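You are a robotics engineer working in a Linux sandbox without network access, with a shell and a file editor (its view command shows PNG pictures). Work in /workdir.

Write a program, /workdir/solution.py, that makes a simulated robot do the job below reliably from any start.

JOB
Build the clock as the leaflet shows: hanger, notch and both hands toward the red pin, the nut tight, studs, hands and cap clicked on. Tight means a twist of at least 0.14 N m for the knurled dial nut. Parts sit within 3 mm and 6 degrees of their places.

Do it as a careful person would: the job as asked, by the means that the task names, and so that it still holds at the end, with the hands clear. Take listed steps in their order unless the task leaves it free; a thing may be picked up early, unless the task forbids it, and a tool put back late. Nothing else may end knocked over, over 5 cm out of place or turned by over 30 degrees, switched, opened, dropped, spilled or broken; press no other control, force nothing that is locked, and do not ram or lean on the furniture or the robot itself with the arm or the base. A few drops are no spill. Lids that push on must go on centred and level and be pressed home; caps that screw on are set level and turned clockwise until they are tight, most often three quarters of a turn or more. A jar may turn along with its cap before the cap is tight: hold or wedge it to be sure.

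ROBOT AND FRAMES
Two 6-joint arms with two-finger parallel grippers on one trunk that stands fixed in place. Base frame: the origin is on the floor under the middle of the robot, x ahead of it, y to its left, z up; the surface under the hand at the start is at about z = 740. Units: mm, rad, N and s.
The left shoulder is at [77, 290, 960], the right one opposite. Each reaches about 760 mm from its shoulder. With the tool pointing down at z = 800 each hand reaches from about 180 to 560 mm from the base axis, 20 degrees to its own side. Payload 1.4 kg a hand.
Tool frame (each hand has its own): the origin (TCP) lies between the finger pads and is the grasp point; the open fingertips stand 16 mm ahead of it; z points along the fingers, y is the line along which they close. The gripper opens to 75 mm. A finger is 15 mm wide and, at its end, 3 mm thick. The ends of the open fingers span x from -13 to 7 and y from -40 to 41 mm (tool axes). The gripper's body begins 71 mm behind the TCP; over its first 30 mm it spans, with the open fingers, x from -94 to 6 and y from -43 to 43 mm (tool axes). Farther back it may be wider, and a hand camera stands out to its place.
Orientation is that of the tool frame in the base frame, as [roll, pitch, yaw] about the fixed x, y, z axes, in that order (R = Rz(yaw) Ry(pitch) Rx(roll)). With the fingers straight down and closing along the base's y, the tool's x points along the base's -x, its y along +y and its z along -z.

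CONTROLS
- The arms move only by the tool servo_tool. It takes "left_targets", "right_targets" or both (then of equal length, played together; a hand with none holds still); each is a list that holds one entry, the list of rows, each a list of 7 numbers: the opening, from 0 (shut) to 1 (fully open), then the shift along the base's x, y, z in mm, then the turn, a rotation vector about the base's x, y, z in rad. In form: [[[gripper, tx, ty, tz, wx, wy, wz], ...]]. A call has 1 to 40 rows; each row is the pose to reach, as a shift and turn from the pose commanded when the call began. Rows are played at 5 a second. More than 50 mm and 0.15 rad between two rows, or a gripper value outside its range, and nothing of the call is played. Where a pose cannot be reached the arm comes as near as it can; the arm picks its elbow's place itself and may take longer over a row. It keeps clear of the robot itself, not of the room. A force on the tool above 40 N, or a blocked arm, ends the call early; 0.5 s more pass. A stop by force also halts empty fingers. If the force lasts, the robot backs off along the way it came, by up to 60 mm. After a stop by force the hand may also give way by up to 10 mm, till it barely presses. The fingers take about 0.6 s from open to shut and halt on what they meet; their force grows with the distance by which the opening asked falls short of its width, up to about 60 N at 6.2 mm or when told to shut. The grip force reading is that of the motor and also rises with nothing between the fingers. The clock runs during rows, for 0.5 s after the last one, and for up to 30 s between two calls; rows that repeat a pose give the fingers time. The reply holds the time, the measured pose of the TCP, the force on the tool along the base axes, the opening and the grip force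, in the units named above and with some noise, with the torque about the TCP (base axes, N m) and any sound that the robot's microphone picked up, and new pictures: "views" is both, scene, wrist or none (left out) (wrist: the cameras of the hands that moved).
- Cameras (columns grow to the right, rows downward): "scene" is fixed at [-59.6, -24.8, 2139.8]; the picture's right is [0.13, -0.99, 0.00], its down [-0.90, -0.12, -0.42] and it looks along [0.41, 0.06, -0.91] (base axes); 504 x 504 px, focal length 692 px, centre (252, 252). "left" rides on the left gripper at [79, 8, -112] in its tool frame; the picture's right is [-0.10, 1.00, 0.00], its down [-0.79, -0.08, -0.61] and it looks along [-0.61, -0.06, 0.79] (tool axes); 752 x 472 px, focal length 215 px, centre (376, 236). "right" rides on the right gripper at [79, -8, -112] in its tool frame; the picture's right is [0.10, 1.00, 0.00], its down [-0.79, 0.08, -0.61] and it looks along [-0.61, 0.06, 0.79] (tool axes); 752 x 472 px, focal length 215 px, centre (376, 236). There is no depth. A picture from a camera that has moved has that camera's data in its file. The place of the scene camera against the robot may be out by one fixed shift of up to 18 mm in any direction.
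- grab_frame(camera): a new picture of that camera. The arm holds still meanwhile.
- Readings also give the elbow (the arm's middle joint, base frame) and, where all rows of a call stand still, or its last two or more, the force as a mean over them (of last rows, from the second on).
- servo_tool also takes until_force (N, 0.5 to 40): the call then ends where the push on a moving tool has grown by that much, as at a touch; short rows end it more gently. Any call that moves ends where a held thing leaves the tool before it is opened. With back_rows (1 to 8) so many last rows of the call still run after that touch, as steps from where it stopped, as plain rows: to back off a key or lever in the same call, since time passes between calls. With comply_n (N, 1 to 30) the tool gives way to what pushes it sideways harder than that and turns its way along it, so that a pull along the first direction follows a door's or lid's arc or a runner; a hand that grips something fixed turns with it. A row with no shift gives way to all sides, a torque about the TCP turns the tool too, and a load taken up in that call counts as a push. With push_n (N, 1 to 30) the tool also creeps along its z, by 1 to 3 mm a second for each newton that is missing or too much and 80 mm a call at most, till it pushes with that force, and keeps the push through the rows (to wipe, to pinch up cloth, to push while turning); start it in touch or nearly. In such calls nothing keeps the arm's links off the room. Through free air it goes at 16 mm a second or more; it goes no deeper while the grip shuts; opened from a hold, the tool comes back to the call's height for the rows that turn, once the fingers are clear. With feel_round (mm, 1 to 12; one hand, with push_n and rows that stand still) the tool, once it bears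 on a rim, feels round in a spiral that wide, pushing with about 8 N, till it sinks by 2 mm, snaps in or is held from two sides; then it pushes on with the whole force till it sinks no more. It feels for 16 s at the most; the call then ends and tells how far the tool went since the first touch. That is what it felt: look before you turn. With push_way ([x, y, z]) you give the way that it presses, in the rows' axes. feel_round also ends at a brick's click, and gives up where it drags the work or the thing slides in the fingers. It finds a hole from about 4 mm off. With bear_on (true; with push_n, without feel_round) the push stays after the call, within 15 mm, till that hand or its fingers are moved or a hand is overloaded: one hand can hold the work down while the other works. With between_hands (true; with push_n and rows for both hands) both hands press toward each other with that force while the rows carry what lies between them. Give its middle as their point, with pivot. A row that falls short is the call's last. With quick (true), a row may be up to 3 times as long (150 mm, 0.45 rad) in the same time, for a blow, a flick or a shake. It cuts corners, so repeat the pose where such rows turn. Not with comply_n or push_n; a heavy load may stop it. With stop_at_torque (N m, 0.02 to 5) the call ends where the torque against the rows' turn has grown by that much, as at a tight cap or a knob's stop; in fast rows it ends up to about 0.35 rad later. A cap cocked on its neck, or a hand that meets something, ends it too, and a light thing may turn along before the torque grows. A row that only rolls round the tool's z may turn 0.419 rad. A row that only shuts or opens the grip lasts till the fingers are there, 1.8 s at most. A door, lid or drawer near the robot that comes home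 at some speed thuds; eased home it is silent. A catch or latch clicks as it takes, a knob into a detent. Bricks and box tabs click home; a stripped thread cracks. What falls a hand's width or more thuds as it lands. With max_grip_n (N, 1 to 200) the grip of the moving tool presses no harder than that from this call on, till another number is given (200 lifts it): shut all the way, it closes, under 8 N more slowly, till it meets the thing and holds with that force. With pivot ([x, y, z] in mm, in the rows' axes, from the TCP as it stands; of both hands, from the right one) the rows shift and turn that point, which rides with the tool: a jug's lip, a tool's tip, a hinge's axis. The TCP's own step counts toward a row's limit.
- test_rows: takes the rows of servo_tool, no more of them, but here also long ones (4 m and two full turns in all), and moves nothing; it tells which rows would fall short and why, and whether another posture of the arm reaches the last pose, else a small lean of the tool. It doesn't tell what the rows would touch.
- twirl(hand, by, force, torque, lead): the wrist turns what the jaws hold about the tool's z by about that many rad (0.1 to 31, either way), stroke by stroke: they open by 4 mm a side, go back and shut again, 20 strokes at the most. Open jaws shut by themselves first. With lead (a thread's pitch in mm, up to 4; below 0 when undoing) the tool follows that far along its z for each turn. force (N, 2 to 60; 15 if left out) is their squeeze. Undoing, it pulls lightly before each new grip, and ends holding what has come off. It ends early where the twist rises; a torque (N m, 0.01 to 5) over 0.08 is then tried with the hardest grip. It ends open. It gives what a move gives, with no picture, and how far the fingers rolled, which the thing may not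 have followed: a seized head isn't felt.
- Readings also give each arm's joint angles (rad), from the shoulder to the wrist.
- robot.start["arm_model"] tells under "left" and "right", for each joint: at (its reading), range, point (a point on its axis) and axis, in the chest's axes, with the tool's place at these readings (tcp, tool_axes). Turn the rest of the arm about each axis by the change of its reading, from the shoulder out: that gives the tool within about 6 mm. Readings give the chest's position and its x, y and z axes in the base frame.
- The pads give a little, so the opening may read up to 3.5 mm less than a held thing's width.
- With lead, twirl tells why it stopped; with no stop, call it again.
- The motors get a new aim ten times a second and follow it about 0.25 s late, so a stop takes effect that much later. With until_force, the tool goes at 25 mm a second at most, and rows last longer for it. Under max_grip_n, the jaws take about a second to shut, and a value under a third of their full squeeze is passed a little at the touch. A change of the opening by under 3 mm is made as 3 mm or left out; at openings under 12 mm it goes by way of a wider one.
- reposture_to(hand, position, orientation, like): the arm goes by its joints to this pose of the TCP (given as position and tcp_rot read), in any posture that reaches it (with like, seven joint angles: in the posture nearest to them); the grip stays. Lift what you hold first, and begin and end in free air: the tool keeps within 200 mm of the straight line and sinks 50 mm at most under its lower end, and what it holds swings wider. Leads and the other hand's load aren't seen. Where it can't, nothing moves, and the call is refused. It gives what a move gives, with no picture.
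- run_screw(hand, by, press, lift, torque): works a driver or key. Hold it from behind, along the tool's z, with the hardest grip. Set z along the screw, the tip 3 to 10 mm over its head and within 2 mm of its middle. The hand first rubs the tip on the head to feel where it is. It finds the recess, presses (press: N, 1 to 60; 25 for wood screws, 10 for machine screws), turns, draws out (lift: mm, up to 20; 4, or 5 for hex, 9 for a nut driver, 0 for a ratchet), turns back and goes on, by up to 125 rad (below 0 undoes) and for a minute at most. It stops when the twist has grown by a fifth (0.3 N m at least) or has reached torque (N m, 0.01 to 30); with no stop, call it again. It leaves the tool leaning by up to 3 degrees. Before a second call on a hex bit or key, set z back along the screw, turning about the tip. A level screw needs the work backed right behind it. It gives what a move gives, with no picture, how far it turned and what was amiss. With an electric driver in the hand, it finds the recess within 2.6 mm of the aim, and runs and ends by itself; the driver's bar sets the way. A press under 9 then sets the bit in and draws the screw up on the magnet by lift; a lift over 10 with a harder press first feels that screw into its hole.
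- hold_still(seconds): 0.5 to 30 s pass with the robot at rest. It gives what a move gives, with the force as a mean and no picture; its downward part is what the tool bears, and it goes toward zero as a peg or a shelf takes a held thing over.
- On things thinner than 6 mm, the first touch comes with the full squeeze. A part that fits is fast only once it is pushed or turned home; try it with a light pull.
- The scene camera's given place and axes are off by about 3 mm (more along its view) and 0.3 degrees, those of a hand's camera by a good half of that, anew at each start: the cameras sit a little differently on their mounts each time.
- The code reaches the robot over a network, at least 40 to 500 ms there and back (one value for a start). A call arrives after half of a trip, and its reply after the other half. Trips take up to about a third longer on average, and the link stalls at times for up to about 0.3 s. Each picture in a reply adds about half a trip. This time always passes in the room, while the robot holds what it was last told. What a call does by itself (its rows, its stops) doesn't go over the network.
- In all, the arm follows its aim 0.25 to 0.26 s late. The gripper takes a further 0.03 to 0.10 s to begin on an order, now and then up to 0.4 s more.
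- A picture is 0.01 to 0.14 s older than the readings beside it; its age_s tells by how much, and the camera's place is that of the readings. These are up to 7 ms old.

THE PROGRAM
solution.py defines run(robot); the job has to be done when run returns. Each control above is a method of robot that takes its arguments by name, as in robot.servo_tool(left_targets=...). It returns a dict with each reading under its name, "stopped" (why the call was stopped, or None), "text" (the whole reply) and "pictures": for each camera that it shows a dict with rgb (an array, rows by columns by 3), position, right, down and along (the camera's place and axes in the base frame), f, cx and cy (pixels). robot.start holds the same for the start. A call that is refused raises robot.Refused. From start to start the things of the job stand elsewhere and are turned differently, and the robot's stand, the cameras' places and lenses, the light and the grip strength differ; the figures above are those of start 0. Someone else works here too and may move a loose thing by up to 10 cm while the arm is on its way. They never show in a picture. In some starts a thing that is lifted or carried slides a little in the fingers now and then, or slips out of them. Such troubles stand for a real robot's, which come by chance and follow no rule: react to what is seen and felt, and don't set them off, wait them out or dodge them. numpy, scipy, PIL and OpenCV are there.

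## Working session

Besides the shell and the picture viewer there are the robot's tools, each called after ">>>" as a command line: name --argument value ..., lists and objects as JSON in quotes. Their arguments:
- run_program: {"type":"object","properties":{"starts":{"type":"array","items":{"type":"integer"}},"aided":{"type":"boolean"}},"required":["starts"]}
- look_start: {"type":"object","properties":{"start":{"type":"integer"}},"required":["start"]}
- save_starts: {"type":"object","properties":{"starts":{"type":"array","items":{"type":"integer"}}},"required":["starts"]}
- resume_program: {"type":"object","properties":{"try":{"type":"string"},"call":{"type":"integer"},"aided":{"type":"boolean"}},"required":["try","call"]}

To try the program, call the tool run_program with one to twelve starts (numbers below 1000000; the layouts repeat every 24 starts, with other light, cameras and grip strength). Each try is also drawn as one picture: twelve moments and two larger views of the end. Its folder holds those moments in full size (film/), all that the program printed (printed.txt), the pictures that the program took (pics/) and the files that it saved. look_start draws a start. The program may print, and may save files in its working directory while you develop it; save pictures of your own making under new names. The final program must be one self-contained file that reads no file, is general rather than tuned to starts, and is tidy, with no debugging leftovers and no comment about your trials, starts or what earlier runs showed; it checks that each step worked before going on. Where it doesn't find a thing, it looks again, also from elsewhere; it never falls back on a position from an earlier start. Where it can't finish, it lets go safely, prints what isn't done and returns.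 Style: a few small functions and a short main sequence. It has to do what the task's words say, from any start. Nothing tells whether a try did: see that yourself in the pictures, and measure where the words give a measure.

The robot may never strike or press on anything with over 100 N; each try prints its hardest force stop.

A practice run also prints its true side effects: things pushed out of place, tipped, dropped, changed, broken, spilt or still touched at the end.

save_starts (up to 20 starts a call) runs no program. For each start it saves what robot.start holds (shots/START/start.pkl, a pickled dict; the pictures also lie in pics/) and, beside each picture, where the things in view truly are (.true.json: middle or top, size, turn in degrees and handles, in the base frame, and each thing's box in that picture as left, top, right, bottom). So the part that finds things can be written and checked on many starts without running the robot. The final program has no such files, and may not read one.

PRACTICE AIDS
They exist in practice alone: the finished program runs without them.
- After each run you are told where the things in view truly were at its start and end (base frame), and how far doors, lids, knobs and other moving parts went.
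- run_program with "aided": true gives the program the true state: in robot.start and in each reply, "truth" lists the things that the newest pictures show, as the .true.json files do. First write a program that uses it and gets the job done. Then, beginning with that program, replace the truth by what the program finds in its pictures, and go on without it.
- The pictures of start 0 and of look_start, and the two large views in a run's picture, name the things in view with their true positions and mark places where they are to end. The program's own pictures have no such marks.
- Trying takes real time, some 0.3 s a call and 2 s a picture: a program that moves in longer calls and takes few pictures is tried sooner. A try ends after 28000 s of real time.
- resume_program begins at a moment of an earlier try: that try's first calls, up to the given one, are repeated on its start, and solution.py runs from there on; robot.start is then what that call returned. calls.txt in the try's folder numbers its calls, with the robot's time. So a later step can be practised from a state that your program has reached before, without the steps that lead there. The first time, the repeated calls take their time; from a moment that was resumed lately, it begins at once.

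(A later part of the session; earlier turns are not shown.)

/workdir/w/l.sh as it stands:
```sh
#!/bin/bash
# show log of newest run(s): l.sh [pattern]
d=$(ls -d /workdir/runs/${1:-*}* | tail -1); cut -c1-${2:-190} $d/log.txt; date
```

```bash
cd /workdir && cat src/i_steps.py
```

```text
# ------------------------------------------------------------------- the steps

SHAFT_TOP = TABLE + 88.5
# The height of each part's underside over the dial's, and how near it must come to go on.
SEATS = {"hour hand": (19, 1), "minute hand": (27, .8), "cap": (35.5, 1)}
TRIES = 6
TIGHT = .24                             # N m as the motors read it, their friction included


def part_named(bench, name):
    """A loose part of that kind: the leftmost of those that have been found."""
    return max((part for part in bench.loose if part.name == name),
               key=lambda part: -np.inf if part.pose is None else part.pose[1, 3])


def is_on_seat(part, base, view):
    """Tells whether a view shows a part where it should be on its base."""
    seat = as_seen(base, view) @ inv(base.pose) @ part.pose
    heights = np.arange(SHAFT_TOP - seat[2, 3])
    likely = agreement(part, [view], raised(seat, heights)) - heights / 200
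    seen = Thing(part.name, raised(seat, heights[likely.argmax()]))
    match = fit(seen, [view], (.7, .7, 3, 0, 0, .1))
    print("   built_in", part.name, match, place(inv(seat) @ seen.pose), yaw_of(inv(seat) @ seen.pose))
    return match > .3 and seen.pose[2, 3] < seat[2, 3] + 3


def is_seated(bench, arm, part, base):
    """Backs off from a part and looks at it."""
    arm.move(*arm.posture(raised(part.pose, np.array([12, 22, 32]))), step=8, rest=3)
    return is_on_seat(part, base, bench.look(arm))


def build_in(bench, arm, base, seat):
    """Lets go of the load on its seat. A washer that hangs on the shaft is pushed down, and a
    part that isn't seen there is looked for, in case it has fallen off."""
    part = arm.load
    let_go(arm, seat)
    seated = is_seated(bench, arm, part, base)
    for gap in (12, 16) if part.name.endswith("washer") else ():
        if not seated:
            arm.set_gap(gap)
            arm.sink(raised(seat, 2), 12, give=3)
            seated = is_seated(bench, arm, part, base)
    if not (seated or any(is_on_seat(part, base, view) for view in bench.looks_round(place(seat)))):
        part.has_fallen = True
        with suppress(Trouble):
            bench.search(part, place(seat))
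        if part.pose is not None and norm(place(part.pose) - place(seat)) > 8:
            raise Trouble(f"the {part.name} has fallen off")
    part.pose = seat
    bench.note_built(part)


def leave_clicked(bench, arm, seat):
    """Lets go of a part that has clicked home; it counts as built even if the arm then stops."""
    bench.note_built(arm.load)
    with suppress(Trouble):
        let_go(arm, seat)


def clear_round_jig(bench):
    """Moves the parts that lie on others, or would be hard to take once the dial is on the jig."""
    mounted = Thing("dial", raised(bench.jig.pose, 49))
    for part in [part for part in bench.loose if part.pose is not None]:
        for _ in range(4):
            maps = bench.tops(bench.things(part)), bench.tops(bench.things(part, bench.dial) + [mounted])
            now, later = (least_effort(bench.arms, part, tops) for tops in maps)
            if later < now + 2 and part.corners()[:, 2].min() < TABLE + 4:
                break
            with suppress(Moved):
                if not set_aside(bench, part, maps[1]):
                    break


def seat_movement(bench):
    """Sets the movement into its pocket, one corner first."""
    arm, seat = fetch(bench, part_named(bench, "movement"), raised(bench.jig.pose, 30)[None])
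    seat_seen = line_up(bench, arm, bench.jig, seat, 12)
    corner = np.sign(place(inv(seat) @ arm.root)) * (1, 1, 0)
    way = ((-2.5, 14, 7), (-2.5, 0, 7), (3.5, 0, 7), (3.5, -1, 3), (3.5, -4, 0), (0, -4, 0))
    for twist in (0, 1.2, -1.2, 2.4, -2.4):
        for shift, height, lean in way:
            pose = (seat_seen @ about(Z, twist) @ frame((28 + shift) * corner + height * Z)
                    @ about(np.cross(Z, corner) / norm(corner), lean) @ frame(-28 * corner))
            arm.move(arm.posture(pose), step=2.5)
        print("   movement", place(inv(seat_seen) @ arm.held))
        if arm.held[2, 3] < seat_seen[2, 3] + 2.5:
            return build_in(bench, arm, bench.jig, seat)
        arm.move(arm.posture(raised(seat_seen, 20)), step=6)
    raise Trouble("the movement doesn't go into its pocket")


def put_on_shaft(bench, name, base, height, above):
    """Threads a washer or the nut on the shaft, and lets it go a little above its seat."""
    arm, goal = fetch(bench, part_named(bench, name), raised(base.pose, height + above) @ TURNS)
    entry = SHAFT_TOP - goal[2, 3]
    slide_on(arm, line_up(bench, arm, base, goal, entry), entry, 4.5)
    build_in(bench, arm, base, raised(goal, -above))


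def dial_grasp(bench, seat):
    """The arm and the tool's pose that take the dial's rim from above, and the level hold after."""
    heading, pitch, roll = box(np.arange(0, 360, 3), (12, 17, 22, 27), (90, -90)).T
    level, pitched = attitude(heading, 90, roll), attitude(heading, 90 - pitch, roll)
    rims = 3 * Z - 69 * level[:, :3, 2]
    holds = inv(aimed(rims, level, 16 * Z))
    grasps = aimed(rims - 9 * np.outer(np.tan(np.radians(pitch)), Z), pitched, 16 * Z)
    goals = seat @ about(np.cross(Z, level[:, :3, 2]), 2.5)
    tools = np.array([bench.dial.pose @ grasps, goals @ inv(holds)])
    maps = [bench.tops(bench.things(bench.dial, *but)) for but in ([bench.cup], [bench.jig] + bench.built)]
    near = np.max([sunk(carry(poses, hand_points(20)), widened(tops, 12))
                   for poses, tops in zip(tools, maps)], 0)
    tools = np.r_[tools, tools @ frame(-32 * Z)]
    ease = [np.minimum(arm.solve(tools)[1].min(0), 60) - 10 * np.maximum(near + 10, 0) - pitch / 3
            for arm in bench.arms]
    arm, best = np.unravel_index(np.argmax(ease), np.shape(ease))
    return bench.arms[arm], grasps[best], holds[best]


def take_dial(bench, arm, grasp, hold):
    """Takes the dial by its rim; it tips into the plane of the fingers as it leaves the cup."""
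    dial = bench.dial
    view = bench.picture_from(arm, dial.pose @ grasp @ frame(-38 * Z), 33).blank_gripper()
    match = fit(dial, [view], (3, 3, 1, 0, 0, .02))
    print("   dial", match, place(dial.pose))
    if match < .3:
        bench.search(dial, place(dial.pose))
        raise Moved("the dial has moved")
    tool = dial.pose @ grasp
    arm.move(*arm.posture(tool @ frame(np.outer((-25, -10, 0), Z))), step=6)
    arm.set_gap(0, 15)
    if not 3 < arm.opening < 20:
        arm.set_gap(33)
        arm.move(arm.posture(tool @ frame(-38 * Z)), step=6)
        raise Trouble("the fingers missed the dial")
    arm.move(*arm.posture(raised(tool, np.array([15, 40, 70, 120]))), step=6)
    arm.set_gap(0)
    arm.load, arm.taken, arm.hold = dial, (dial.pose, inv(grasp), 5.5), hold


def mount_dial(bench):
    """One arm carries the dial to the shaft while the other one watches."""
    dial, seat = bench.dial, raised(bench.jig.pose, 49)
    if dial.pose is None:
        bench.search(dial, place(bench.cup.pose))
    arm, grasp, hold = dial_grasp(bench, raised(seat, 9))
    watcher = arm.other
    posts = frame(place(seat) + (-60, 130 * watcher.side, 165)) @ attitude(-15 * watcher.side, (20, 30, 40))
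    post = posts[np.argmax(np.minimum(watcher.solve(posts)[1], 15))]
    view = bench.picture_from(watcher, post, 10).blank_gripper()
    seat = frame(place(as_seen(bench.built[0], view)) + 19 * Z) @ about(Z, yaw_of(as_seen(bench.jig, view)))
    goal = raised(seat, 9) @ about(np.cross(Z, hold[2, :3]), 2.5)
    entry = SHAFT_TOP - goal[2, 3]
    take_dial(bench, arm, grasp, hold)
    bring(arm, raised(goal, entry + 45))
    watcher.travel(post)
    for height in (25, 12):
        seen = Thing("dial", arm.held)
        match = fit(seen, [bench.look(watcher)], (10, 10, 10, .1, .1, .1), (12, 8, 5, 3, 2))
        print("   dial in hand", match, place(inv(arm.held) @ seen.pose), np.degrees(turn_of(inv(arm.held) @ seen.pose)),
              "off", place(inv(goal) @ seen.pose), np.degrees(turn_of(inv(goal) @ seen.pose)))
        if match < .35:
            raise Trouble("the dial isn't seen in the hand")
        arm.hold = inv(arm.tool) @ seen.pose
        for above in (height + 5, height):
            arm.trim()
            arm.move(arm.posture(raised(goal, entry + above)), step=4)
    slide_on(arm, goal, entry, 6)
    let_go_of_dial(arm, raised(bench.jig.pose, 49), 14)
    seen = Thing("dial", seat)
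    match = fit(seen, [bench.look(watcher)], ANY_WAY)
    off = inv(seat) @ seen.pose
    print("   dial on", match, place(off), np.degrees(turn_of(off)))
    if match < .35 or norm(place(off)) > 6 or lean_of(off) > 2 or abs(yaw_of(off)) > 4:
        raise Trouble("the dial isn't on its seat")


def nut_strokes(bench):
    """The arm and the tool's poses for the best clockwise stroke round the nut."""
    nut, tops, best = bench.built[-1], bench.tops(bench.things(bench.built[-1])), (0,)
    for arm, tilt in itertools.product(bench.arms, range(15, 50, 5)):
        headings = heading_of(place(nut.pose) - place(arm.root)) + np.arange(80, -81, -5)
        tools = aimed(place(bench.dial.pose) + 15.5 * Z, attitude(headings, tilt), fingertip(tilt))
        spare = arm.solve(tools)[1] * (effort(arm, tools, GRIPS["nut"][0], tops) < np.inf)
        stretch = max(np.split(np.arange(len(tools)), np.flatnonzero(spare < 15)), key=len)[1:]
        merit = np.minimum(spare[stretch], 25).sum() - 2 * tilt
        if merit > best[0]:
            best = merit, arm, tools[stretch]
    if best[0] < 100:
        raise Trouble("there is no way to turn the nut")
    return best[1:]


def tighten_nut(bench):
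    """Turns the nut stroke by stroke, and bit by bit once it resists, till it is tight."""
    arm, tools = nut_strokes(bench)
    width, resists, twists = GRIPS["nut"][0], False, []
    view = bench.picture_from(arm, raised(tools[len(tools) // 2], 40), width + ROOM).blank_gripper()
    tools = frame(place(as_seen(bench.dial, view)) - place(bench.dial.pose)) @ tools
    arm.travel(raised(tools[0], 30))
    arm.move(*arm.posture(raised(tools[0], np.array([20, 10, 0]))), step=5)
    stroke = arm.posture(raised(tools[1:], -2))
    for _ in range(10 * 72 // len(tools)):
        arm.set_gap(0)
        if abs(arm.opening - width) > 4:
            arm.set_gap(width + ROOM)
            raise Trouble("the fingers missed the nut")
        if resists:
            for first in range(0, len(stroke), 2):
                arm.move(*stroke[first:first + 2])
                print("   twist", arm.twist)
                twists += [arm.twist] * (arm.twist > TIGHT)
                if sum(twists) > 1.8 * TIGHT:
                    return arm.set_gap(width + ROOM)
            resists = arm.twist > .5 * TIGHT
        else:
            try:
                arm.move(*stroke[::3], stroke[-1], stop_at_torque=.14)
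                resists = arm.twist > .6 * TIGHT
            except Trouble:
                resists = True
            print("   stroke", arm.twist, resists)
        arm.set_gap(width + ROOM)
        back = tools[:norm(stroke - arm.q, axis=1).argmin() + 1][::-1]
        arm.move(*arm.posture(back[::3]), arm.posture(back[-1]))
    raise Trouble("the nut doesn't get tight")


def holdings(bench, arm, hole):
    """Poses of a tool that holds the dial down against a push at a hole, and their efforts."""
    spots = box(*[np.arange(-45, 46, 22.5)] * 2, (11,))
    spots = spots[(norm(spots[:, :2], axis=1) > 40) & (spots @ hole < norm(hole))]
    heading, tilt = box(np.arange(-90, 91, 15), np.arange(10, 51, 10)).T
    tools = aimed(carry(bench.dial.pose, spots)[:, None], attitude(heading, tilt), fingertip(tilt))
    tools = tools.reshape(-1, 4, 4)
    cost = effort(arm, tools, 0, bench.tops(bench.things()))
    return tools[cost < 6], cost[cost < 6] / 2


def hold_dial(arm, tools):
    """Presses on the dial with the first of these poses of the tool that the arm can get to."""
    tool = next((tool for tool in tools if arm.can_follow(arm.route(tool))), None)
    if tool is None:
        raise Trouble("there is no room to hold the dial")
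    arm.hold, arm.gap = frame(16 * Z), 0
    spot = tool @ arm.hold
    arm.travel(raised(spot, 8))
    arm.sink(raised(spot, -14), 6, give=3)
    arm.press(HOLD_DOWN)


def put_in_stud(bench, hole):
    """One hand pushes a stud into a hole, while the other keeps the clock from tipping."""
    helps = {arm: holdings(bench, arm.other, hole) for arm in bench.arms}

    def costs(arm, tools):
        return crowding(arm, tools, helps[arm][0]) + helps[arm][1]

    arm, seat = fetch(bench, part_named(bench, "stud"), bench.dial.pose @ frame(hole + Z) @ TURNS,
                      lambda arm, tools: costs(arm, tools).min(1, initial=np.inf))
    seat_seen = line_up(bench, arm, bench.dial, seat, 5)
    working = raised(seat @ inv(arm.hold), np.array([0, 20]))
    hold_dial(arm.other, helps[arm][0][costs(arm, working).clip(0, 99).sum(0).argsort()[:12]])
    snap_on(arm, seat_seen, 5, 1.3)
    leave_clicked(bench, arm, seat)


def click_on(bench, name):
    """Pushes a hand or the cap home on the shaft."""
    height, capture = SEATS[name]
    seats = raised(bench.dial.pose, height) @ (TURNS if name == "cap" else TURNS[:1])
    arm, seat = fetch(bench, part_named(bench, name), seats)
    entry = SHAFT_TOP - seat[2, 3]
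    snap_on(arm, line_up(bench, arm, bench.dial, seat, entry), entry, capture)
    leave_clicked(bench, arm, seat)


STEPS = [
    ("finding the parts", Bench.survey),
    ("making room", clear_round_jig),
    ("the movement", seat_movement),
    ("the rubber washer", lambda bench: put_on_shaft(bench, "rubber washer", bench.jig, 46, 4)),
    ("the dial", mount_dial),
    ("the brass washer", lambda bench: put_on_shaft(bench, "brass washer", bench.dial, 6, 4)),
    ("the nut", lambda bench: put_on_shaft(bench, "nut", bench.dial, 13.5, -2)),
    ("tightening the nut", tighten_nut),
    *[(f"stud {k + 1}", lambda bench, k=k: put_in_stud(bench, STUD_HOLES[k])) for k in range(4)],
    *[(f"the {name}", lambda bench, name=name: click_on(bench, name)) for name in SEATS],
]


def attempt(bench, step):
    """Does a step, and does it again if it goes wrong; tells whether it was done."""
    for _ in range(TRIES):
        try:
            recover(bench)
            step(bench)
            return True
        except Exception as trouble:    # also a refusal, or a picture that gives nothing to go by
            print(trouble)
    return False


def run(robot):
    bench = Bench(robot)
    to_do = list(STEPS)
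    while to_do and attempt(bench, to_do[0][1]):
        to_do.pop(0)
    for arm in bench.arms:
        attempt(bench, lambda bench: bench.park(arm))
    print("Not done: " + ", ".join(name for name, _ in to_do) if to_do else "The clock is built.")
```

>>> run_program --starts '[53]' --aided true

```text
start 53: the program ran to its end; ended at 1297 s after 468 calls; force stops 0; side effects: none; picture: runs/083_start53/film.png
truly, at the start (base frame, mm): clock movement middle [322.0, 118.0, 769.0], turned -63.0 degrees; poured dial middle [575.0, 385.0, 795.0], turned -125.0 degrees; rubber washer middle [375.0, 16.0, 741.0], turned 154.0 degrees; brass washer middle [432.0, 50.0, 741.0], turned 167.0 degrees; knurled dial nut middle [553.0, -228.0, 744.0], turned 55.0 degrees; hour stud middle [543.0, -36.0, 747.0], turned -160.0 degrees; hour stud middle [459.0, -198.0, 747.0], turned -167.0 degrees; hour stud middle [544.0, 18.0, 747.0], turned 69.0 degrees; hour stud middle [672.0, 169.0, 747.0], turned 4.0 degrees; short hour hand middle [431.0, 227.0, 744.0], turned 173.0 degrees; long minute hand middle [467.0, 441.0, 744.0], turned -132.0 degrees; centre cap middle [494.0, -6.0, 745.0], turned -36.0 degrees
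truly, at the end (base frame, mm): poured dial middle [519.0, 149.0, 792.0], turned -90.0 degrees; brass washer middle [520.0, 149.0, 796.0], turned 96.0 degrees; knurled dial nut middle [520.0, 149.0, 801.0], turned 53.0 degrees; hour stud middle [454.0, 148.0, 797.0], turned -130.0 degrees; hour stud middle [520.0, 83.0, 797.0], turned -135.0 degrees; hour stud middle [586.0, 149.0, 797.0], turned 90.0 degrees; hour stud middle [519.0, 215.0, 797.0], turned 14.0 degrees; short hour hand middle [539.0, 149.0, 812.0], turned -91.0 degrees; long minute hand middle [552.0, 149.0, 820.0], turned -90.0 degrees; centre cap middle [520.0, 149.0, 830.0], turned -16.0 degrees
the stud doesn't click
END at step 15 of 15 calls 468 time 1296.5 real 1039
```

```bash
cd /workdir && w/l.sh 083 170 | grep -v "twist\|stroke\|can_follow\|press \|gap " | sed 's/  */ /g' | awk '/=====/{print} /stud/{f=1} f{print}' | head -150
```

```text
===== 0 finding the parts call 0 time 0 real 0
 stud [539.1 12.5 740. ] yaw 0.0 lean 0
 stud [537.9 -42.3 740. ] yaw 0.0 lean 0
 stud [669.7 162.1 740. ] yaw 0.0 lean 0
 stud [ 451.6 -203.9 740. ] yaw 0.0 lean 0
 missing []
===== 1 making room call 71 time 158.70 real 135
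===== 1 making room call 71 time 158.70 real 135
===== 2 the movement call 71 time 158.70 real 146
===== 2 the movement call 71 time 158.70 real 146
71 pick left movement [308. 109.8 740. ] lean 0 [305.3 111. 777.3] h-23 t25 r0
74 still True [310.1 109.3 740.3] yaw 26.87 TRUE [322.0, 118.0, 769.0] yaw -63.0 tilt 0
76 sink l [ 0.9 -1.2 0.4] F [0.5, 0.0, 0.3]
78 picked, opening 6.40 tool off [ 2.7 -1.4 0.3]
78 line_up left [515.7 146.5 807.3] h-51 t25 r-0 spare 83
81 hold change [ 0.3 -0.4 0.5] -0.6 deg seat change [ 0.2 -0.5 -0.2] held [515.2 146. 793.6] TRUE [529.0, 152.0, 823.0] yaw -90.0 tilt 1
## movement [ 0.5 -0.4 0.3]
## built_in movement 0.50 [ 0.3 0.3 -0. ] 0.08
90 built [516.9 145. 770. ] TRUE [531.0, 150.0, 799.0] yaw -90.0 tilt 0
===== 3 the rubber washer call 90 time 234.60 real 178
===== 3 the rubber washer call 90 time 234.60 real 178
91 pick left rubber washer [369.9 12.6 740. ] lean 0 [367.7 14.5 757.6] h-40 t25 r0
93 still True [372.2 12.9 740.3] yaw 0.00 TRUE [375.0, 16.0, 741.0] yaw 154.0 tilt 0
96 sink l [0.2 0.8 5.1] F [-2.2, 2.3, 7.4]
98 picked, opening 21.00 tool off [1.7 1.1 1.5]
98 line_up left [514. 147.5 808.9] h-41 t24 r-0 spare 88
101 hold change [ 3.2 -2.8 0.9] -0.0 deg seat change [-0.1 -0.3 -0.5] held [519.3 143.2 843.6] TRUE [520.0, 150.0, 847.0] yaw 163.0 tilt 1
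106 sink l [ 1.6 -0.1 15.9] F [0.2, -0.4, 4.7]
111 sink l [ 1. -0.3 0.4] F [0.5, 0.4, 1.4]
## built_in rubber washer 0.50 [-1.1 0.7 0.1] -0.00
114 built [516.9 145. 786. ] TRUE [519.0, 151.0, 787.0] yaw 162.0 tilt 0
===== 4 the dial call 114 time 283.00 real 207
===== 4 the dial call 114 time 283.00 real 207
## dial 0.64 [575.1 384.1 797.1]
## dial in hand 0.74 [ 4.3 -1.5 -2.6] [ 0.2 0.1 -0.9] off [-0.7 -3.8 68.5] [ 1.2 1.4 -1.6]
## dial in hand 0.73 [-0.3 0.1 -0.6] [ 0.1 0.3 -0. ] off [-3.5 0.7 56.4] [ 0.5 0.2 -0. ]
140 sink l [-0.3 -0.3 -0.4] F [-0.3, 0.2, 0.4]
## dial on 0.77 [-1.1 -1.7 0.2] [-0.1 0.1 -0.3]
===== 5 the brass washer call 143 time 354.40 real 246
===== 5 the brass washer call 143 time 354.40 real 246
144 pick left brass washer [427.1 45.7 740. ] lean 0 [423.1 45. 757.3] h10 t30 r0
147 still True [427.2 44.3 740. ] yaw 0.00 TRUE [432.0, 50.0, 741.0] yaw 167.0 tilt 0
150 sink l [-0.3 -1.4 5.4] F [-1.9, 0.7, 5.9]
152 picked, opening 19.60 tool off [-0.8 -2.9 1.2]
152 line_up left [514.4 149.6 817.5] h-61 t30 r-0 spare 91
155 hold change [ 0.6 -1.3 0. ] -0.0 deg seat change [-1.5 0.1 0.6] held [517. 143.3 842.1] TRUE [520.0, 149.0, 843.0] yaw 98.0 tilt 0
161 sink l [0.3 0. 0.6] F [0.5, 0.0, 1.1]
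## built_in brass washer 0.87 [-0.3 0.8 -0.4] -0.00
164 built [516.9 145. 795. ] TRUE [519.0, 151.0, 796.0] yaw 97.0 tilt 0
===== 6 the nut call 164 time 400.20 real 270
===== 6 the nut call 164 time 400.20 real 270
165 pick right nut [ 545.9 -234.1 740. ] lean 0 [ 538.7 -235.3 757.5] h10 t45 r0
168 still True [ 547.8 -236.1 740.4] yaw 0.00 TRUE [553.0, -228.0, 744.0] yaw 55.0 tilt 0
170 sink r [ 0.6 -0.3 -0.3] F [-1.8, 0.2, 1.5]
172 picked, opening 19.30 tool off [ 5. -2.4 1.9]
172 line_up right [513.6 142.2 819.5] h40 t45 r-0 spare 35
175 hold change [ 0.8 -0.1 -0.3] 0.0 deg seat change [-1.9 -1.5 -0.8] held [514.9 144.5 838.6] TRUE [519.0, 152.0, 844.0] yaw 85.0 tilt 0
183 sink r [-0.5 1.2 1.1] F [-0.1, 0.4, 3.4]
## built_in nut 0.37 [0.4 0.1 0.4] 0.00
186 built [516.9 145. 802.5] TRUE [519.0, 151.0, 807.0] yaw 85.0 tilt 0
===== 7 tightening the nut call 186 time 446.70 real 298
===== 7 tightening the nut call 186 time 446.70 real 298
 !! 251 stopped in row 3 (left hand): the torque grew by the amount asked; the commanded pose is now the measured one None 
===== 8 stud 1 call 258 time 707.30 real 519
===== 8 stud 1 call 258 time 707.30 real 519
261 pick left stud [669.7 162.1 740. ] lean 0 [664.1 166.7 765.2] h-40 t45 r0
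263 still True [668.7 161. 740. ] yaw 0.00 TRUE [672.0, 169.0, 747.0] yaw 4.0 tilt 0
266 sink l [ 1.3 -0.6 -0.1] F [-3.3, 0.0, 0.7]
268 picked, opening 12.30 tool off [ 2.4 -2.2 -0.2]
268 line_up left [514.2 213.1 815. ] h-31 t46 r0 spare 186
271 hold change [0.1 0. 0.7] 0.0 deg seat change [ 0.1 -1. 1. ] held [517.1 210.7 808. ] TRUE [519.0, 217.0, 814.0] yaw 13.0 tilt 2
274 sink r [ 1. 3.9 13.2] F [0.6, 0.2, 2.2]
277 sink l [ 1.3 -0.2 4.7] F [-0.9, 0.8, 4.0]
 !! 278 None snap 
278 push l 23 moved [ 0.1 0.6 -0.5] snap
279 built [517.7 211.2 790. ]
===== 9 stud 2 call 279 time 759.60 real 568
===== 9 stud 2 call 279 time 759.60 real 568
281 pick left stud [539.1 12.5 740. ] lean 0 [537. 16. 766.7] h-60 t30 r0
284 still False None yaw None TRUE [544.0, 18.0, 747.0] yaw 69.0 tilt 0
284 search stud [539.1 12.5 740. ]
295 found [538.9 12.3 740. ] lean 0 TRUE [544.0, 18.0, 747.0] yaw 69.0 tilt 0
298 sink l [-1.5 0.4 -3.8] F [-2.7, 1.7, 1.6]
300 picked, opening 12.30 tool off [ 0.2 -0.4 -4.2]
300 line_up left [580. 146.1 812.5] h-31 t30 r-0 spare 49
303 hold change [ 0.3 -0.3 0.6] 0.0 deg seat change [-0.7 -1.6 -0.2] held [583.1 145. 808.2] TRUE [586.0, 152.0, 816.0] yaw 99.0 tilt 2
306 sink r [ 2.6 4.1 13.5] F [0.1, 0.4, 1.9]
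309 sink l [ 1. -0.6 5.3] F [-0.3, 0.6, 3.3]
310 push l 23 moved [0.5 0.4 1.4] 
312 sink l [ 1.2 -0.2 5.1] F [-3.2, 0.9, 3.9]
313 push l 27 moved [0.4 0.3 0.7] 
## the stud doesn't click
317 put_down left [538.8 12.3 740. ] lean 0 [537.1 15.4 762.5] h-60 t30 r-0
322 sink l [-0.5 -4. 3.1] F [-1.2, 1.2, 3.8]
324 search stud [538.8 12.3 740. ]
336 found [539. 8.4 740. ] lean 0 TRUE [544.0, 14.0, 747.0] yaw 70.0 tilt 0
336 pick left stud [539. 8.4 740. ] lean 0 [536.4 11.5 766.7] h-50 t30 r0
338 still True [538.1 6.1 740.2] yaw 0.00 TRUE [544.0, 14.0, 747.0] yaw 70.0 tilt 0
342 sink l [ 0.7 -2.2 -1. ] F [-0.1, 0.4, 0.8]
344 picked, opening 12.30 tool off [-0.1 -4.3 -1.2]
344 line_up left [581.4 145.2 815.3] h-31 t30 r0 spare 49
347 hold change [-0.7 0.9 -0.8] -0.0 deg seat change [-0.4 -2.1 0.1] held [581.7 145.2 809. ] TRUE [584.0, 153.0, 817.0] yaw 89.0 tilt 6
350 sink r [ 2.8 4.4 13.7] F [-0.2, 0.0, 1.6]
353 sink l [-1.4 -0.2 7.6] F [-2.4, 0.3, 5.1]
354 sink l [ 1.5 -1.6 7.9] F [-0.5, 0.4, 3.2]
355 sink l [-0.2 -0.8 7.8] F [-2.6, 0.3, 2.2]
357 sink l [1.6 0.1 3.8] F [-1.7, 0.5, 2.1]
 !! 358 None snap 
358 push l 23 moved [ 0.2 -0.1 -1. ] snap
359 built [583.1 144.2 790. ]
===== 10 stud 3 call 359 time 1000.40 real 771
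===== 10 stud 3 call 359 time 1000.40 real 771
361 pick right stud [537.9 -42.3 740. ] lean 0 [531.7 -42.3 765.8] h0 t40 r0
364 still True [536.7 -40. 739.7] yaw 0.00 TRUE [543.0, -36.0, 747.0] yaw -160.0 tilt 0
367 sink r [-1.1 0.4 0.1] F [-0.9, -0.2, 0.5]
369 picked, opening 12.30 tool off [-2. 3. -0.8]
369 line_up right [444.6 142.4 815.3] h29 t40 r-0 spare 54
372 hold change [0.7 0.2 1.3] -0.0 deg seat change [-0.3 -2.3 -0.5] held [450.4 145.9 809.1] TRUE [454.0, 152.0, 816.0] yaw -130.0 tilt 3
375 sink l [-0.4 -2.4 14.4] F [-0.7, -0.2, 4.0]
379 sink r [-0.2 1. 4.7] F [-0.1, 0.8, 5.1]
 !! 380 None snap 
380 push r 23 moved [ 1.4 -2.2 -0.2] snap
381 built [450.7 145.8 790. ]
===== 11 stud 4 call 381 time 1055.90 real 819
===== 11 stud 4 call 381 time 1055.90 real 819
383 pick right stud [ 451.6 -203.9 740. ] lean 0 [ 446.5 -204.8 766.3] h10 t35 r0
386 still True [ 454.6 -203.4 740.6] yaw 0.00 TRUE [459.0, -198.0, 747.0] yaw -167.0 tilt 0
389 sink r [ 0.5 -0.5 -0.2] F [1.5, 0.7, 0.8]
391 picked, opening 12.00 tool off [ 2.1 -0.3 -0.4]
391 line_up right [511.4 74.9 815.3] h39 t35 r0 spare 42
394 hold change [0.6 0.2 0.3] 0.0 deg seat change [-0.5 -1.7 -0.7] held [514.9 79.5 808.7] TRUE [519.0, 85.0, 817.0] yaw -136.0 tilt 1
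397 sink l [ 1.9 -4. 14.8] F [-2.6, 1.1, 4.1]
399 sink r [1.1 3.9 8.2] F [-0.5, 1.1, 2.2]
401 sink r [0.2 0.7 4.2] F [0.3, 0.0, 4.5]
 !! 402 None snap 
402 push r 23 moved [ 0.1 -0.7 0. ] snap
403 built [516.1 78.8 790. ]
===== 12 the hour hand call 403 time 1118.40 real 878
===== 12 the hour hand call 403 time 1118.40 real 878
405 pick left hour hand [431.8 242.5 740. ] lean 0 [430.9 246.4 760.5] h-77 t30 r0
408 still True [433.1 240.9 740.4] yaw -97.55 TRUE [431.0, 227.0, 744.0] yaw 173.0 tilt 0
411 sink l [ 0.3 -0. 0.3] F [0.2, 0.5, 1.1]
413 picked, opening 12.00 tool off [ 1.4 -1.6 -1.1]
413 line_up left [513.1 143.6 827.1] h19 t30 r-0 spare 93
416 hold change [ 0.2 -0.4 0.4] 0.2 deg seat change [ 0.2 -0.5 0.4] held [515.4 143.4 841.3] TRUE [537.0, 148.0, 845.0] yaw -91.0 tilt 0
418 sink l [ 2.4 -2.4 23.3] F [0.8, -1.0, 4.9]
421 sink l [-0.5 0. 11. ] F [-1.0, 0.1, 2.2]
424 sink l [0.8 0.5 4.2] F [0.6, 0.3, 5.5]
 !! 425 None snap 
425 push l 23 moved [-0. 0.3 -0.7] snap
```

```bash
cd /workdir && cat src/h_handling.py
```

```text
# -------------------------------------------------------------------- handling

NIMBLE = np.array([.1, .3, .3, 1, 1, .2])       # how well each joint does for small steps
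FLEX = 2                                # by which the fingers seem longer when they bear on something
LANDINGS = 24
HOLD_DOWN = 6                           # N with which the other hand bears on the dial
RUB = 2.2 * np.array([(0, 0), (1, 0), (-1, 0), (0, 1), (0, -1), (0, 0)])


class Moved(Trouble):
    """A thing isn't as it was when its move was planned, so that is to be planned anew."""


def come_down(arm, pose, flat):
    """Lowers the open fingers round a part; gives the height at which they are held up. Round a
    flat one they go down to the table, and land once more if they have slid along it."""
    arm.move(*arm.posture(raised(pose, np.array([23, 16]))), step=6)
    arm.trim(AXES @ Y)
    height = arm.sink(raised(pose, -4 * flat), 1 + 3 * flat, give=3) - 4 * flat
    if flat and norm((place(arm.held) - place(pose))[:2]) > 2:
        arm.sink(raised(pose, height), .5, via=[arm.posture(raised(pose, height + 6))])
    arm.droop = np.zeros(6)
    return height


def pick(bench, arm, thing, grasp):
    """Takes a part off the table, after a last look at it. The fingers close gently at first, so
    that they don't flick away a part that they only just touch."""
    width, height, squeeze = GRIPS[thing.name]
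    planned, flat = thing.pose, thing.name.endswith("washer")
    bench.reach(arm, raised(planned, 30), width + ROOM, inv(grasp))
    pose = bench.seen_close(thing, bench.look(arm))
    if pose is None:
        bench.search(thing, place(planned))
        if thing.distance_to(planned) > 4:
            raise Moved(f"the {thing.name} has moved")
        pose = thing.pose
        bench.reach(arm, raised(planned, 30), width + ROOM, inv(grasp))
    left = come_down(arm, raised(pose, thing.take_higher), flat)
    if left > 3:
        bench.search(thing, place(pose))
        raise Trouble(f"the fingers don't get down to the {thing.name}")
    if flat or left > 1:
        arm.press(min(squeeze / 2, 5) * flat)
    for force in (10, squeeze) if squeeze > 20 else (squeeze,):
        arm.set_gap(0, force)
    if not .6 * width < arm.opening < width + 6:
        arm.set_gap(width + ROOM)
        bench.search(thing, place(pose))
        raise Moved(f"the fingers missed the {thing.name}")
    arm.hold = inv(arm.tool) @ pose
    arm.hold = frame(-place(arm.hold @ frame(height * Z)) * Y) @ arm.hold
    arm.load, arm.taken = thing, (arm.held, arm.hold, arm.opening)


def bring(arm, pose):
    """Carries the load to a pose and makes sure that it is still there."""
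    arm.travel(pose)
    if arm.opening < arm.taken[2] / 2:
        raise Trouble(f"the {arm.load.name} has slipped out")


def let_go(arm, pose):
    """Opens the fingers on the load, which stays in that pose."""
    part, arm.load = arm.load, None
    part.pose = pose
    arm.set_gap(GRIPS[part.name][0] + ROOM)


def let_go_of_dial(arm, pose, gap):
    """Opens the fingers that far and draws them off the dial's rim."""
    arm.set_gap(gap)
    arm.load.pose, arm.load, arm.droop = pose, None, np.zeros(6)
    tool = arm.tool if gap < 20 else pose @ inv(arm.hold)
    arm.move(*arm.solve(tool @ frame(np.outer((0, -15, -32), Z)))[0], step=6)


def put_down(bench, arm, pose):
    bring(arm, raised(pose, 14))
    arm.sink(raised(pose, -4), 3, give=3)
    arm.press(0)
    if arm.load.name == "dial":
        return let_go_of_dial(arm, pose, 33)
    part = arm.load
    let_go(arm, frame((place(arm.held) - place(pose)) * (1, 1, 0)) @ pose)
    if part.name == "stud":
        bench.search(part, place(pose))


def recover(bench):
    """Raises the arms, looks for what they have lost and puts back what they still hold."""
    for arm in bench.arms * 2:
        with suppress(Trouble):
            arm.rise()
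    for arm in bench.arms:
        if arm.load is None:
            continue
        arm.play([arm.aim] * 3)
        if arm.opening < arm.taken[2] / 2:
            lost, arm.load, arm.droop = arm.load, None, np.zeros(6)
            lost.has_fallen = True
            bench.search(lost, place(arm.held))
        else:
            bench.park(arm.other)
            pose, arm.hold, _ = arm.taken
            put_down(bench, arm, pose)


def set_aside(bench, thing, tops_later):
    """Moves a part, or else a neighbour that is in its way, to a free spot; tells if it could."""
    around = sorted((norm(place(other.pose) - place(thing.pose)), k)
                    for k, other in enumerate(bench.loose) if other.pose is not None)
    for part in [bench.loose[k] for distance, k in around if distance < 50]:
        tops = bench.tops(bench.things(part))
        move = move_aside(bench.arms, part, tops, np.maximum(tops, tops_later))
        if move:
            arm, grasp, spot, _ = move
            pick(bench, arm, part, grasp)
            put_down(bench, arm, spot)
            return True
    return False


def fetch(bench, thing, seats, toll=None):
    """Takes a part so that it can go to one of its seats; gives the arm and that seat."""
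    for _ in range(12):
        if thing.pose is None:
            bench.search(thing, place(bench.cup.pose))
        tops = bench.tops(bench.things(thing))
        tops[abs(tops - thing.floor) < 1] -= 4
        move = next_move(bench.arms, thing, seats, tops, toll)
        try:
            if move:
                arm, grasp, target, is_seat = move
                pick(bench, arm, thing, grasp)
                if is_seat:
                    return arm, target
                put_down(bench, arm, target)
            elif not set_aside(bench, thing, tops):
                break
        except Moved:
            continue
    bench.search(thing, place(thing.pose))
    raise Trouble(f"there is no way to take the {thing.name}")


def as_seen(thing, view):
    """A fixed thing's pose as one view has it, which goes best with that posture of the arm."""
    seen = Thing(thing.name, thing.pose)
    return seen.pose if fit(seen, [view], (3, 3, 1, 0, 0, .02)) > .3 else thing.pose


def line_up(bench, arm, base, seat, entry):
    """Brings the load over its seat on a base; sees how it sits in the fingers, and gives the
    seat as it is seen from there. A thin washer can hardly have slid up or down. A hand's blade
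    is half hidden by a finger, so its turn is believed only in part."""
    bring(arm, raised(seat, entry + 14))
    view, load = bench.look(arm), Thing(arm.load.name, arm.held)
    if fit(load, [view], (2, 2, 2, 0, 0, .1)) > .35:
        pose = view.least_change(arm.held, load.pose, 8 if load.name.endswith("washer") else 1)
        turned = yaw_of(inv(arm.held) @ pose) * load.name.endswith("hand")
        arm.hold = inv(arm.tool) @ pose @ about(Z, -np.clip(turned / 2, -2, 2))
    view.labels[view.cover(load.pieces, load.pose, 5)] = UNSEEN
    return as_seen(base, view) @ inv(base.pose) @ seat


def landings(arm, seat, entry, capture):
    """Lowers the load onto its seat time after time, each time where the hole most likely is,
    and rubs it round there; yields the height at which it is held up."""
    offsets = np.moveaxis(np.indices((41, 41)), 0, -1) / 4 - 5
    chance = np.exp(-norm(offsets, axis=-1) ** 2 / 6)
    slopes = jacobian(arm.posture(seat), place(arm.hold))
    steer = (np.linalg.pinv(slopes * NIMBLE[:, None]) * NIMBLE)[:2]
    wanted, shift, level, way = np.zeros(2), np.zeros(2), entry, []
    for count in range(LANDINGS):
        way.append(arm.posture(raised(seat, level + 5)) + shift @ steer)
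        rub = RUB @ about(Z, 50 * count)[:2, :2] if count else RUB[:1]
        level = arm.sink(seat, max(level - 5.5, -3), 4.5, (shift + rub) @ steer, way)
        landed = (place(arm.held) - place(seat) - FLEX * arm.tool[:3, 2])[:2]
        yield level
        way = [arm.posture(raised(seat, level + 7)) + shift @ steer]
        chance *= 1 - .8 * np.exp(-(norm(offsets - landed, axis=-1) / capture) ** 4)
        best = offsets.reshape(-1, 2)[cv2.GaussianBlur(chance, (0, 0), 2.5).argmax()]
        shift, wanted = np.clip(shift + best - wanted + (wanted - landed) / 2, -6, 6), best
    raise Trouble(f"the {arm.load.name} doesn't find its seat")


def slide_on(arm, seat, entry, deep):
    """Threads the load on the shaft till it is no more than deep above its seat."""
    next(level for level in landings(arm, seat, entry, 1) if level < deep)


def snap_on(arm, seat, entry, capture):
    """Finds the load's hole or pin and pushes it home, till it is heard to snap. A stud that is
    well down and still doesn't sits so deep in the fingers that they bear on the dial."""
    arm.heard, pushed, deep_pushes = "", [], 0
    for count, level in enumerate(landings(arm, raised(seat, -4), entry + 4, capture)):
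        spot, is_deep = place(arm.held) * (1, 1, 3), level < 6.4
        in_vain = sum(norm(spot - other) < 2.5 for other in pushed)
        if level < min(6.4 + count / 5, 9.5) and in_vain < 1 + is_deep:
            if not (arm.other.parked or arm.other.aim_known):
                arm.other.press(HOLD_DOWN)
            with suppress(Trouble):
                arm.push(23 + 4 * in_vain)
            pushed.append(spot)
            deep_pushes += is_deep
        if "snap" in arm.heard:
            return
        if arm.load.name == "stud" and deep_pushes > 1:
            arm.load.take_higher += 1.5
            raise Trouble("the stud doesn't click")
```

```bash
cd /workdir && cat src/b_arm.py && cat src/g_bench.py
```

```text
# ------------------------------------------------------------------ the arms

# What is off in an arm, as (usual value, spread): its root's shift and lean, its joints' zeros
# and their sag per N m, and its camera's shift and turn on the hand.
ROOT_SHIFT, ROOT_LEAN, ZEROS, SAG, CAMERA_SHIFT, CAMERA_TURN = (
    slice(0, 3), slice(3, 6), slice(6, 12), slice(12, 18), slice(18, 21), slice(21, 24))
USUAL, SPREAD = np.array(
    [(0, 10), (0, 8), (0, 6), (0, .008), (0, .018), (0, .001)]
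    + [(0, .008), (0, .008), (0, .012), (0, .04), (0, .04), (0, .04)]
    + [(0, 1e-4), (.0005, .0005), (.003, .0015), (.009, .007), (.028, .014), (0, 1e-4)]
    + [(0, .4)] * 3 + [(0, .003)] * 3).T
CLEAR = 860                             # a height above everything on the table but the leaflet
HAND = np.r_[box((-94, 6), (-44, 44), (-64,)), box((0,), (-40, 40), (16,)), box((95,), (0,), (-112, -96))]


def pose_read(reply, name):
    turn = Rotation.from_euler("xyz", reply[name + "_tcp_rot"]).as_rotvec()
    return frame(reply[name + "_position"], turn)


def camera_read(picture):
    axes = np.transpose([picture[key] for key in ("right", "down", "along")])
    return frame(picture["position"], Rotation.from_matrix(axes).as_rotvec())


class Arm:
    """One arm with its calibration. Its poses are true ones, its joints as the motors read.
    It is steered by the pose of what it holds, or is about to take: hold, in the tool's frame."""

    def __init__(self, robot, name):
        self.robot, self.name, self.other = robot, name, None
        self.side = 1 if name == "left" else -1
        self.root = frame((60, 300 * self.side, 960))
        self.errors, self.table_tone = USUAL.copy(), None
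        self.mount = inv(pose_read(robot.start, name)) @ camera_read(robot.start["pictures"][name])
        self.q = self.joints_read(robot.start)
        self.slack = self.lead = self.droop = np.zeros(6)
        self.note(robot.start)
        self.aim, self.aim_known, self.gap = self.q, False, min(self.opening, 75)
        self.hold, self.load, self.parked, self.heard = np.eye(4), None, False, ""

    def joints_read(self, reply):
        return joints_for(inv(self.root) @ pose_read(reply, self.name))[0]

    def note(self, reply):
        q = self.joints_read(reply)
        self.slack = np.clip(self.slack + q - self.q, -PLAY, PLAY)
        self.q, self.reply = q, reply
        self.opening, self.twist = reply[self.name + "_opening"], reply[self.name + "_torque"][2]

    def true_pose(self, q, errors=None):
        e = self.errors if errors is None else errors
        tool = chain(q + e[ZEROS] + e[SAG] * gravity_torques(q))[1]
        return self.root @ frame(e[ROOT_SHIFT], e[ROOT_LEAN]) @ tool

    def eye(self, errors=None):
        e = self.errors if errors is None else errors
        return frame(e[CAMERA_SHIFT], e[CAMERA_TURN]) @ self.mount

    @property
    def tool(self):
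        return self.true_pose(self.q - self.slack)

    @property
    def held(self):
        return self.tool @ self.hold

    def solve(self, tool):
        """The joints that come nearest to a pose of the tool, and the room to spare there."""
        e = self.errors
        q, spare = joints_for(inv(self.root @ frame(e[ROOT_SHIFT], e[ROOT_LEAN])) @ tool, REACH)
        q = q - e[ZEROS] - e[SAG] * gravity_torques(q - e[ZEROS])
        spare = np.minimum(spare, 400 * np.minimum(q - LOWEST, HIGHEST - q).min(-1))
        return np.clip(q, LOWEST, HIGHEST), spare

    def posture(self, pose):
        return self.solve(pose @ inv(self.hold))[0]

    def rows(self, path):
        poses, start = chain(np.array(path))[1], chain(self.aim)[1]
        moves = np.c_[place(poses) - place(start), turn_of(poses @ inv(start))].tolist()
        return {self.name + "_targets": [[[self.gap / 75, *move] for move in moves]]}

    def can_follow(self, path):
        return "every row is in reach" in self.robot.test_rows(**self.rows(path))["text"]

    def play(self, path, **options):
        """Runs through aims for the joints, a row each. A stop makes both arms lose their aims."""
        self.parked = False
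        for first in range(0, len(path), 40):
            part = path[first:first + 40]
            self.note(self.robot.servo_tool(**self.rows(part), **options))
            self.heard += str(self.reply.get("heard", ""))
            self.aim = part[-1]
            if self.reply["stopped"] or "out of reach" in self.reply["text"]:
                for arm in (self, self.other) if self.reply["stopped"] else (self,):
                    arm.note(self.reply)
                    arm.aim, arm.aim_known = arm.q, False
                raise Trouble(f"the {self.name} arm stopped: {self.reply['stopped'] or 'out of reach'}")

    def glide(self, *aims, step=30, rest=2, **options):
        """Moves by the joints through aims, at about step mm a row."""
        path, last = [], self.aim
        for aim in aims:
            poses = chain(np.linspace(last, aim, 9))[1]
            length = norm(np.diff(place(poses), axis=0), axis=1).sum()
            angle = norm(turn_of(poses[1:] @ inv(poses[:-1])), axis=1).sum()
            bend = abs(aim - last)[2]
            count = int(max(length / step, angle / min(.14, step / 100), bend / min(.06, step / 150))) + 1
            path += list(np.linspace(last, aim, count + 1)[1:])
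            last = aim
        self.play(path + [last] * rest, **options)

    def move(self, *postures, **options):
        """Moves through postures, aiming ahead by what friction and load hold back."""
        aims, last = [], self.aim - self.lead - self.droop
        for posture in postures:
            self.lead = np.clip(self.lead + 3 * (posture - last), -FRICTION - PLAY, FRICTION + PLAY)
            aims.append(posture + self.lead + self.droop)
            last = posture
        self.glide(*aims, **options)

    def column(self, tool):
        """Postures straight up from a pose of the tool to where nothing is in the way."""
        return self.solve(raised(tool, np.linspace(0, max(CLEAR + 25 - tool[2, 3], 0), 6)))[0]

    def rise(self):
        """Goes straight up into free air; there an aim that was lost by a stop is set anew."""
        if self.tool[2, 3] < CLEAR + 15:
            self.move(*self.column(self.tool)[1:], step=15, rest=0 if self.aim_known else 2)
        if not self.aim_known:
            pose = self.root @ chain(np.clip(self.q, LOWEST, HIGHEST))[1]
            with suppress(self.robot.Refused):
                self.note(self.robot.reposture_to(
                    hand=self.name, position=place(pose).tolist(),
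                    orientation=Rotation.from_matrix(pose[:3, :3]).as_euler("xyz").tolist()))
                self.aim, self.aim_known = joints_for(inv(self.root) @ pose)[0], True

    def route(self, tool):
        """Postures that lead from free air across and down to a pose of the tool."""
        down = self.column(tool)[::-1] if tool[2, 3] < CLEAR + 15 else self.solve(tool[None])[0]
        across = np.linspace(self.aim, down[0], 7)[1:-1]
        points = HAND if self.load is None else np.r_[HAND, self.load.corners(self.hold)]
        lowest = carry(self.true_pose(across), points)[..., 2].min(1)
        across[:, 1] -= np.maximum(CLEAR - 15 - lowest, 0) / 400
        return np.r_[across, down]

    def travel(self, pose):
        self.rise()
        self.move(*self.route(pose @ inv(self.hold)), rest=3)

    def trim(self, joints=1):
        """From now on, aims ahead by what these joints are now short of their posture."""
        self.droop = (self.aim - self.lead - self.q + self.slack) * joints

    def sink(self, pose, height, give=5, nudges=np.zeros((1, 6)), via=()):
        """Comes down to a height over a pose, and on till it is there or held up; gives the
        height that is left. At the first stop the joints go through the nudges."""
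        while True:
            self.move(*via, *self.posture(raised(pose, height)) + nudges, step=3)
            left = self.held[2, 3] - pose[2, 3]
            is_felt = self.reply[self.name + "_force"][2] > 2
            if left < .7 or left - height > give + 4 * (not is_felt):
                return left
            height, nudges, via = height - np.clip(.75 * left, 1, 6), nudges[-1:], ()

    def pressing(self, force):
        """The aim that presses straight down from here, through the joints' springiness."""
        return self.q - jacobian(self.q, place(self.hold)) @ Z * force / 1000 / STIFFNESS

    def press(self, force):
        self.glide(self.pressing(force), step=15)

    def push(self, force):
        """Presses for a moment, and eases off again."""
        way = np.linspace(self.q, self.pressing(force), 8)
        self.play([*way, *[way[-1]] * 3, *way[::-1], way[0]])

    def set_gap(self, gap, force=200):
        self.gap = gap
        self.play([self.aim] * 3, max_grip_n=force)


# ------------------------------------------------------------------- the bench

PARTS = ("movement", "minute hand", "hour hand", "rubber washer", "nut", "brass washer", "cap",
         "stud", "stud", "stud", "stud")
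CUP_TOP = TABLE + 52

# Poses to look from: bearing, distance from the arm's root, height, heading off the bearing, tilt
# and roll. They are given for the left arm and mirrored for the right one.
PARK = (50, 300, 970, 0, 0, 0)
LOOKS = ((45, 330, 960, 0, 5, 0), (35, 300, 890, 10, -10, -20), (30, 450, 920, -10, 20, 30),
         (20, 320, 940, -25, 30, -10), (0, 485, 900, 15, 13, -15), (-5, 540, 890, -10, 42, 50),
         (-10, 400, 875, 50, 30, -5), (-10, 300, 875, 0, -12, -50), (-20, 460, 965, 0, 22, 10),
         (-30, 455, 880, 75, 5, 15), (-35, 520, 875, -70, 30, 15), (-38, 520, 875, 0, 18, -15),
         (-45, 400, 875, 25, 40, -45), (-55, 340, 890, 15, 0, 55), (-58, 440, 960, -15, 15, 0))


def outlook(arm, look):
    bearing, distance, height, heading, tilt, roll = look
    spot = place(arm.root @ about(Z, arm.side * bearing) @ frame(distance * X))
    return frame((*spot[:2], height)) @ attitude(arm.side * (bearing + heading), tilt, arm.side * roll)


class Bench:
    """The arms and what they know of the things before them."""

    def __init__(self, robot):
        self.robot, self.arms = robot, [Arm(robot, "left"), Arm(robot, "right")]
        self.arms[1].other, self.arms[0].other = self.arms
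        self.jig, self.dial, self.cup, self.rack, self.rail = (
            Thing(name) for name in ("jig", "dial", "cup", "rack", "rail"))
        self.loose, self.built = [Thing(name) for name in PARTS], []
        self.table, self.leaflet = np.ones(MAP_SIZE, bool), np.zeros(MAP_SIZE, bool)

    def things(self, *but):
        every = [self.jig, self.dial, self.cup, self.rack, self.rail] + self.loose + self.built
        return [thing for thing in every if thing.pose is not None and thing not in but]

    def note_built(self, part):
        self.loose.remove(part)
        self.built.append(part)

    def tops(self, things):
        return np.maximum(relief(things + [TRUNK]), np.float32(np.where(self.leaflet, 2000, TABLE - 4)))

    def park(self, arm):
        if not arm.parked:
            arm.rise()
            arm.hold = np.eye(4)
            arm.travel(outlook(arm, PARK))
            arm.rise()
            arm.parked = True

    def picture(self, arm):
        return View(arm, self.robot.grab_frame(camera=arm.name)["pictures"][arm.name])

    def look(self, arm):
        return self.picture(arm).blank_gripper()

    def reach(self, arm, pose, gap, hold=np.eye(4)):
        """Brings an empty hand to a pose, with the other arm out of its way."""
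        self.park(arm.other)
        arm.rise()
        arm.hold, arm.gap = hold, gap
        arm.travel(pose)

    def picture_from(self, arm, tool, gap):
        self.reach(arm, tool, gap)
        return self.picture(arm)

    def survey(self):
        """Looks the table over with both hands, calibrates the arms and finds the things."""
        views = []
        for arm in self.arms:
            View(arm, self.robot.start["pictures"][arm.name])
            own = [self.picture_from(arm, outlook(arm, look), 30 if k % 5 == 2 else 75)
                   for k, look in enumerate(LOOKS)]
            calibrate_mount(arm, own)
            views += [view.blank_gripper() for view in own]
        calibrate_roughly(self.arms, views)
        for _ in range(2):
            for thing in self.things():
                thing.pose = None
            self.table = table_map(views)
            for thing in (self.jig, self.dial):
                if not self.find(thing, views, .35):
                    self.search(thing, (450, 0))
            self.leaflet = leaflet_map(views, self.jig)
            self.cup.pose = raised(self.dial.pose, TABLE - CUP_TOP)
            for thing in [self.rack, self.rail] + self.loose:
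                self.find(thing, views, .35)
            calibrate_finely(self.arms, views, self.things())

    def floors(self, thing):
        """The level tops on which a thing may lie: their heights, and the cells where it can't."""
        others = [other for other in self.things(thing, self.dial)
                  if (thing.name, other.name) not in (("stud", "nut"), ("dial", "cup"))]
        yield CUP_TOP if thing is self.dial else TABLE, ~self.table | self.leaflet | footprint(others)
        if thing.has_fallen:
            tops = relief(self.things(thing))
            for top, cells in zip(*np.unique(tops[tops > 0], return_counts=True)):
                if cells > 500:
                    yield float(top), tops != top

    def find(self, thing, views, least):
        """Looks for a thing all over the views; tells whether it was found."""
        size, results = np.ptp(thing.pieces[0][1][:, 1]), [(least, None)]
        for k, (floor, taken) in enumerate(self.floors(thing)):
            for spot in likely_spots(thing, views, taken, floor):
                match, pose = locate(thing, views, spot, stances(thing), max(3, size / 14))
                if match > least and not taken[cell_at(carry(pose, thing.pieces[0][1]).mean(0))]:
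                    results.append((match - .1 * (k > 0), pose))
                    if match > SURE:
                        break
        thing.pose = max(results, key=lambda result: result[0])[1]
        return thing.pose is not None

    def looks_round(self, spot):
        """Three views of a spot from different sides."""
        arm = min(self.arms, key=lambda arm: norm(place(arm.root) - spot))
        bearing = heading_of(spot - place(arm.root))
        for side, tilt in ((-45, 35), (0, 5), (45, 35)):
            tools = aimed(spot, attitude(bearing + side, TILTS[4:16]), (55, 0, 145))
            ease = np.minimum(arm.solve(tools)[1], 15) - abs(TILTS[4:16] - tilt) / 10
            with suppress(Trouble):
                yield self.picture_from(arm, tools[ease.argmax()], 60).blank_gripper()

    def search(self, thing, spot):
        """Looks for a thing from one place after another, beginning near a spot. How a stud lies
        shows only in several views."""
        tour = [(arm, outlook(arm, look)) for arm in self.arms for look in LOOKS]
        tour.sort(key=lambda stop: norm(place(stop[1] @ frame(60 * Z))[:2] - spot[:2]))
        thing.pose, views = None, []
        for count, (arm, tool) in enumerate(tour):
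            least = max(.6 - .03 * count, .35)
            views.append(self.picture_from(arm, tool, 60).blank_gripper())
            if self.find(thing, views, least) and thing.name == "stud":
                views += self.looks_round(place(thing.pose))
                self.find(thing, views, least)
            if thing.pose is not None:
                return
        raise Trouble(f"the {thing.name} can't be found")

    def seen_close(self, thing, view):
        """A thing's pose as a close view has it, which goes best with that posture of the arm;
        None if the view doesn't show it where it was."""
        near = [other for other in self.things(thing)
                if norm(other.corners() - place(thing.pose), axis=1).min() < 90]
        view.allow_for_glare(thing, near)
        stance = frame(-place(thing.pose)) @ thing.pose
        match, pose = locate(thing, [view], place(thing.pose), [stance[None]], 4)
        if match > .45 and thing.distance_to(pose) < 10:
            return view.least_change(thing.pose, pose, 5)
```

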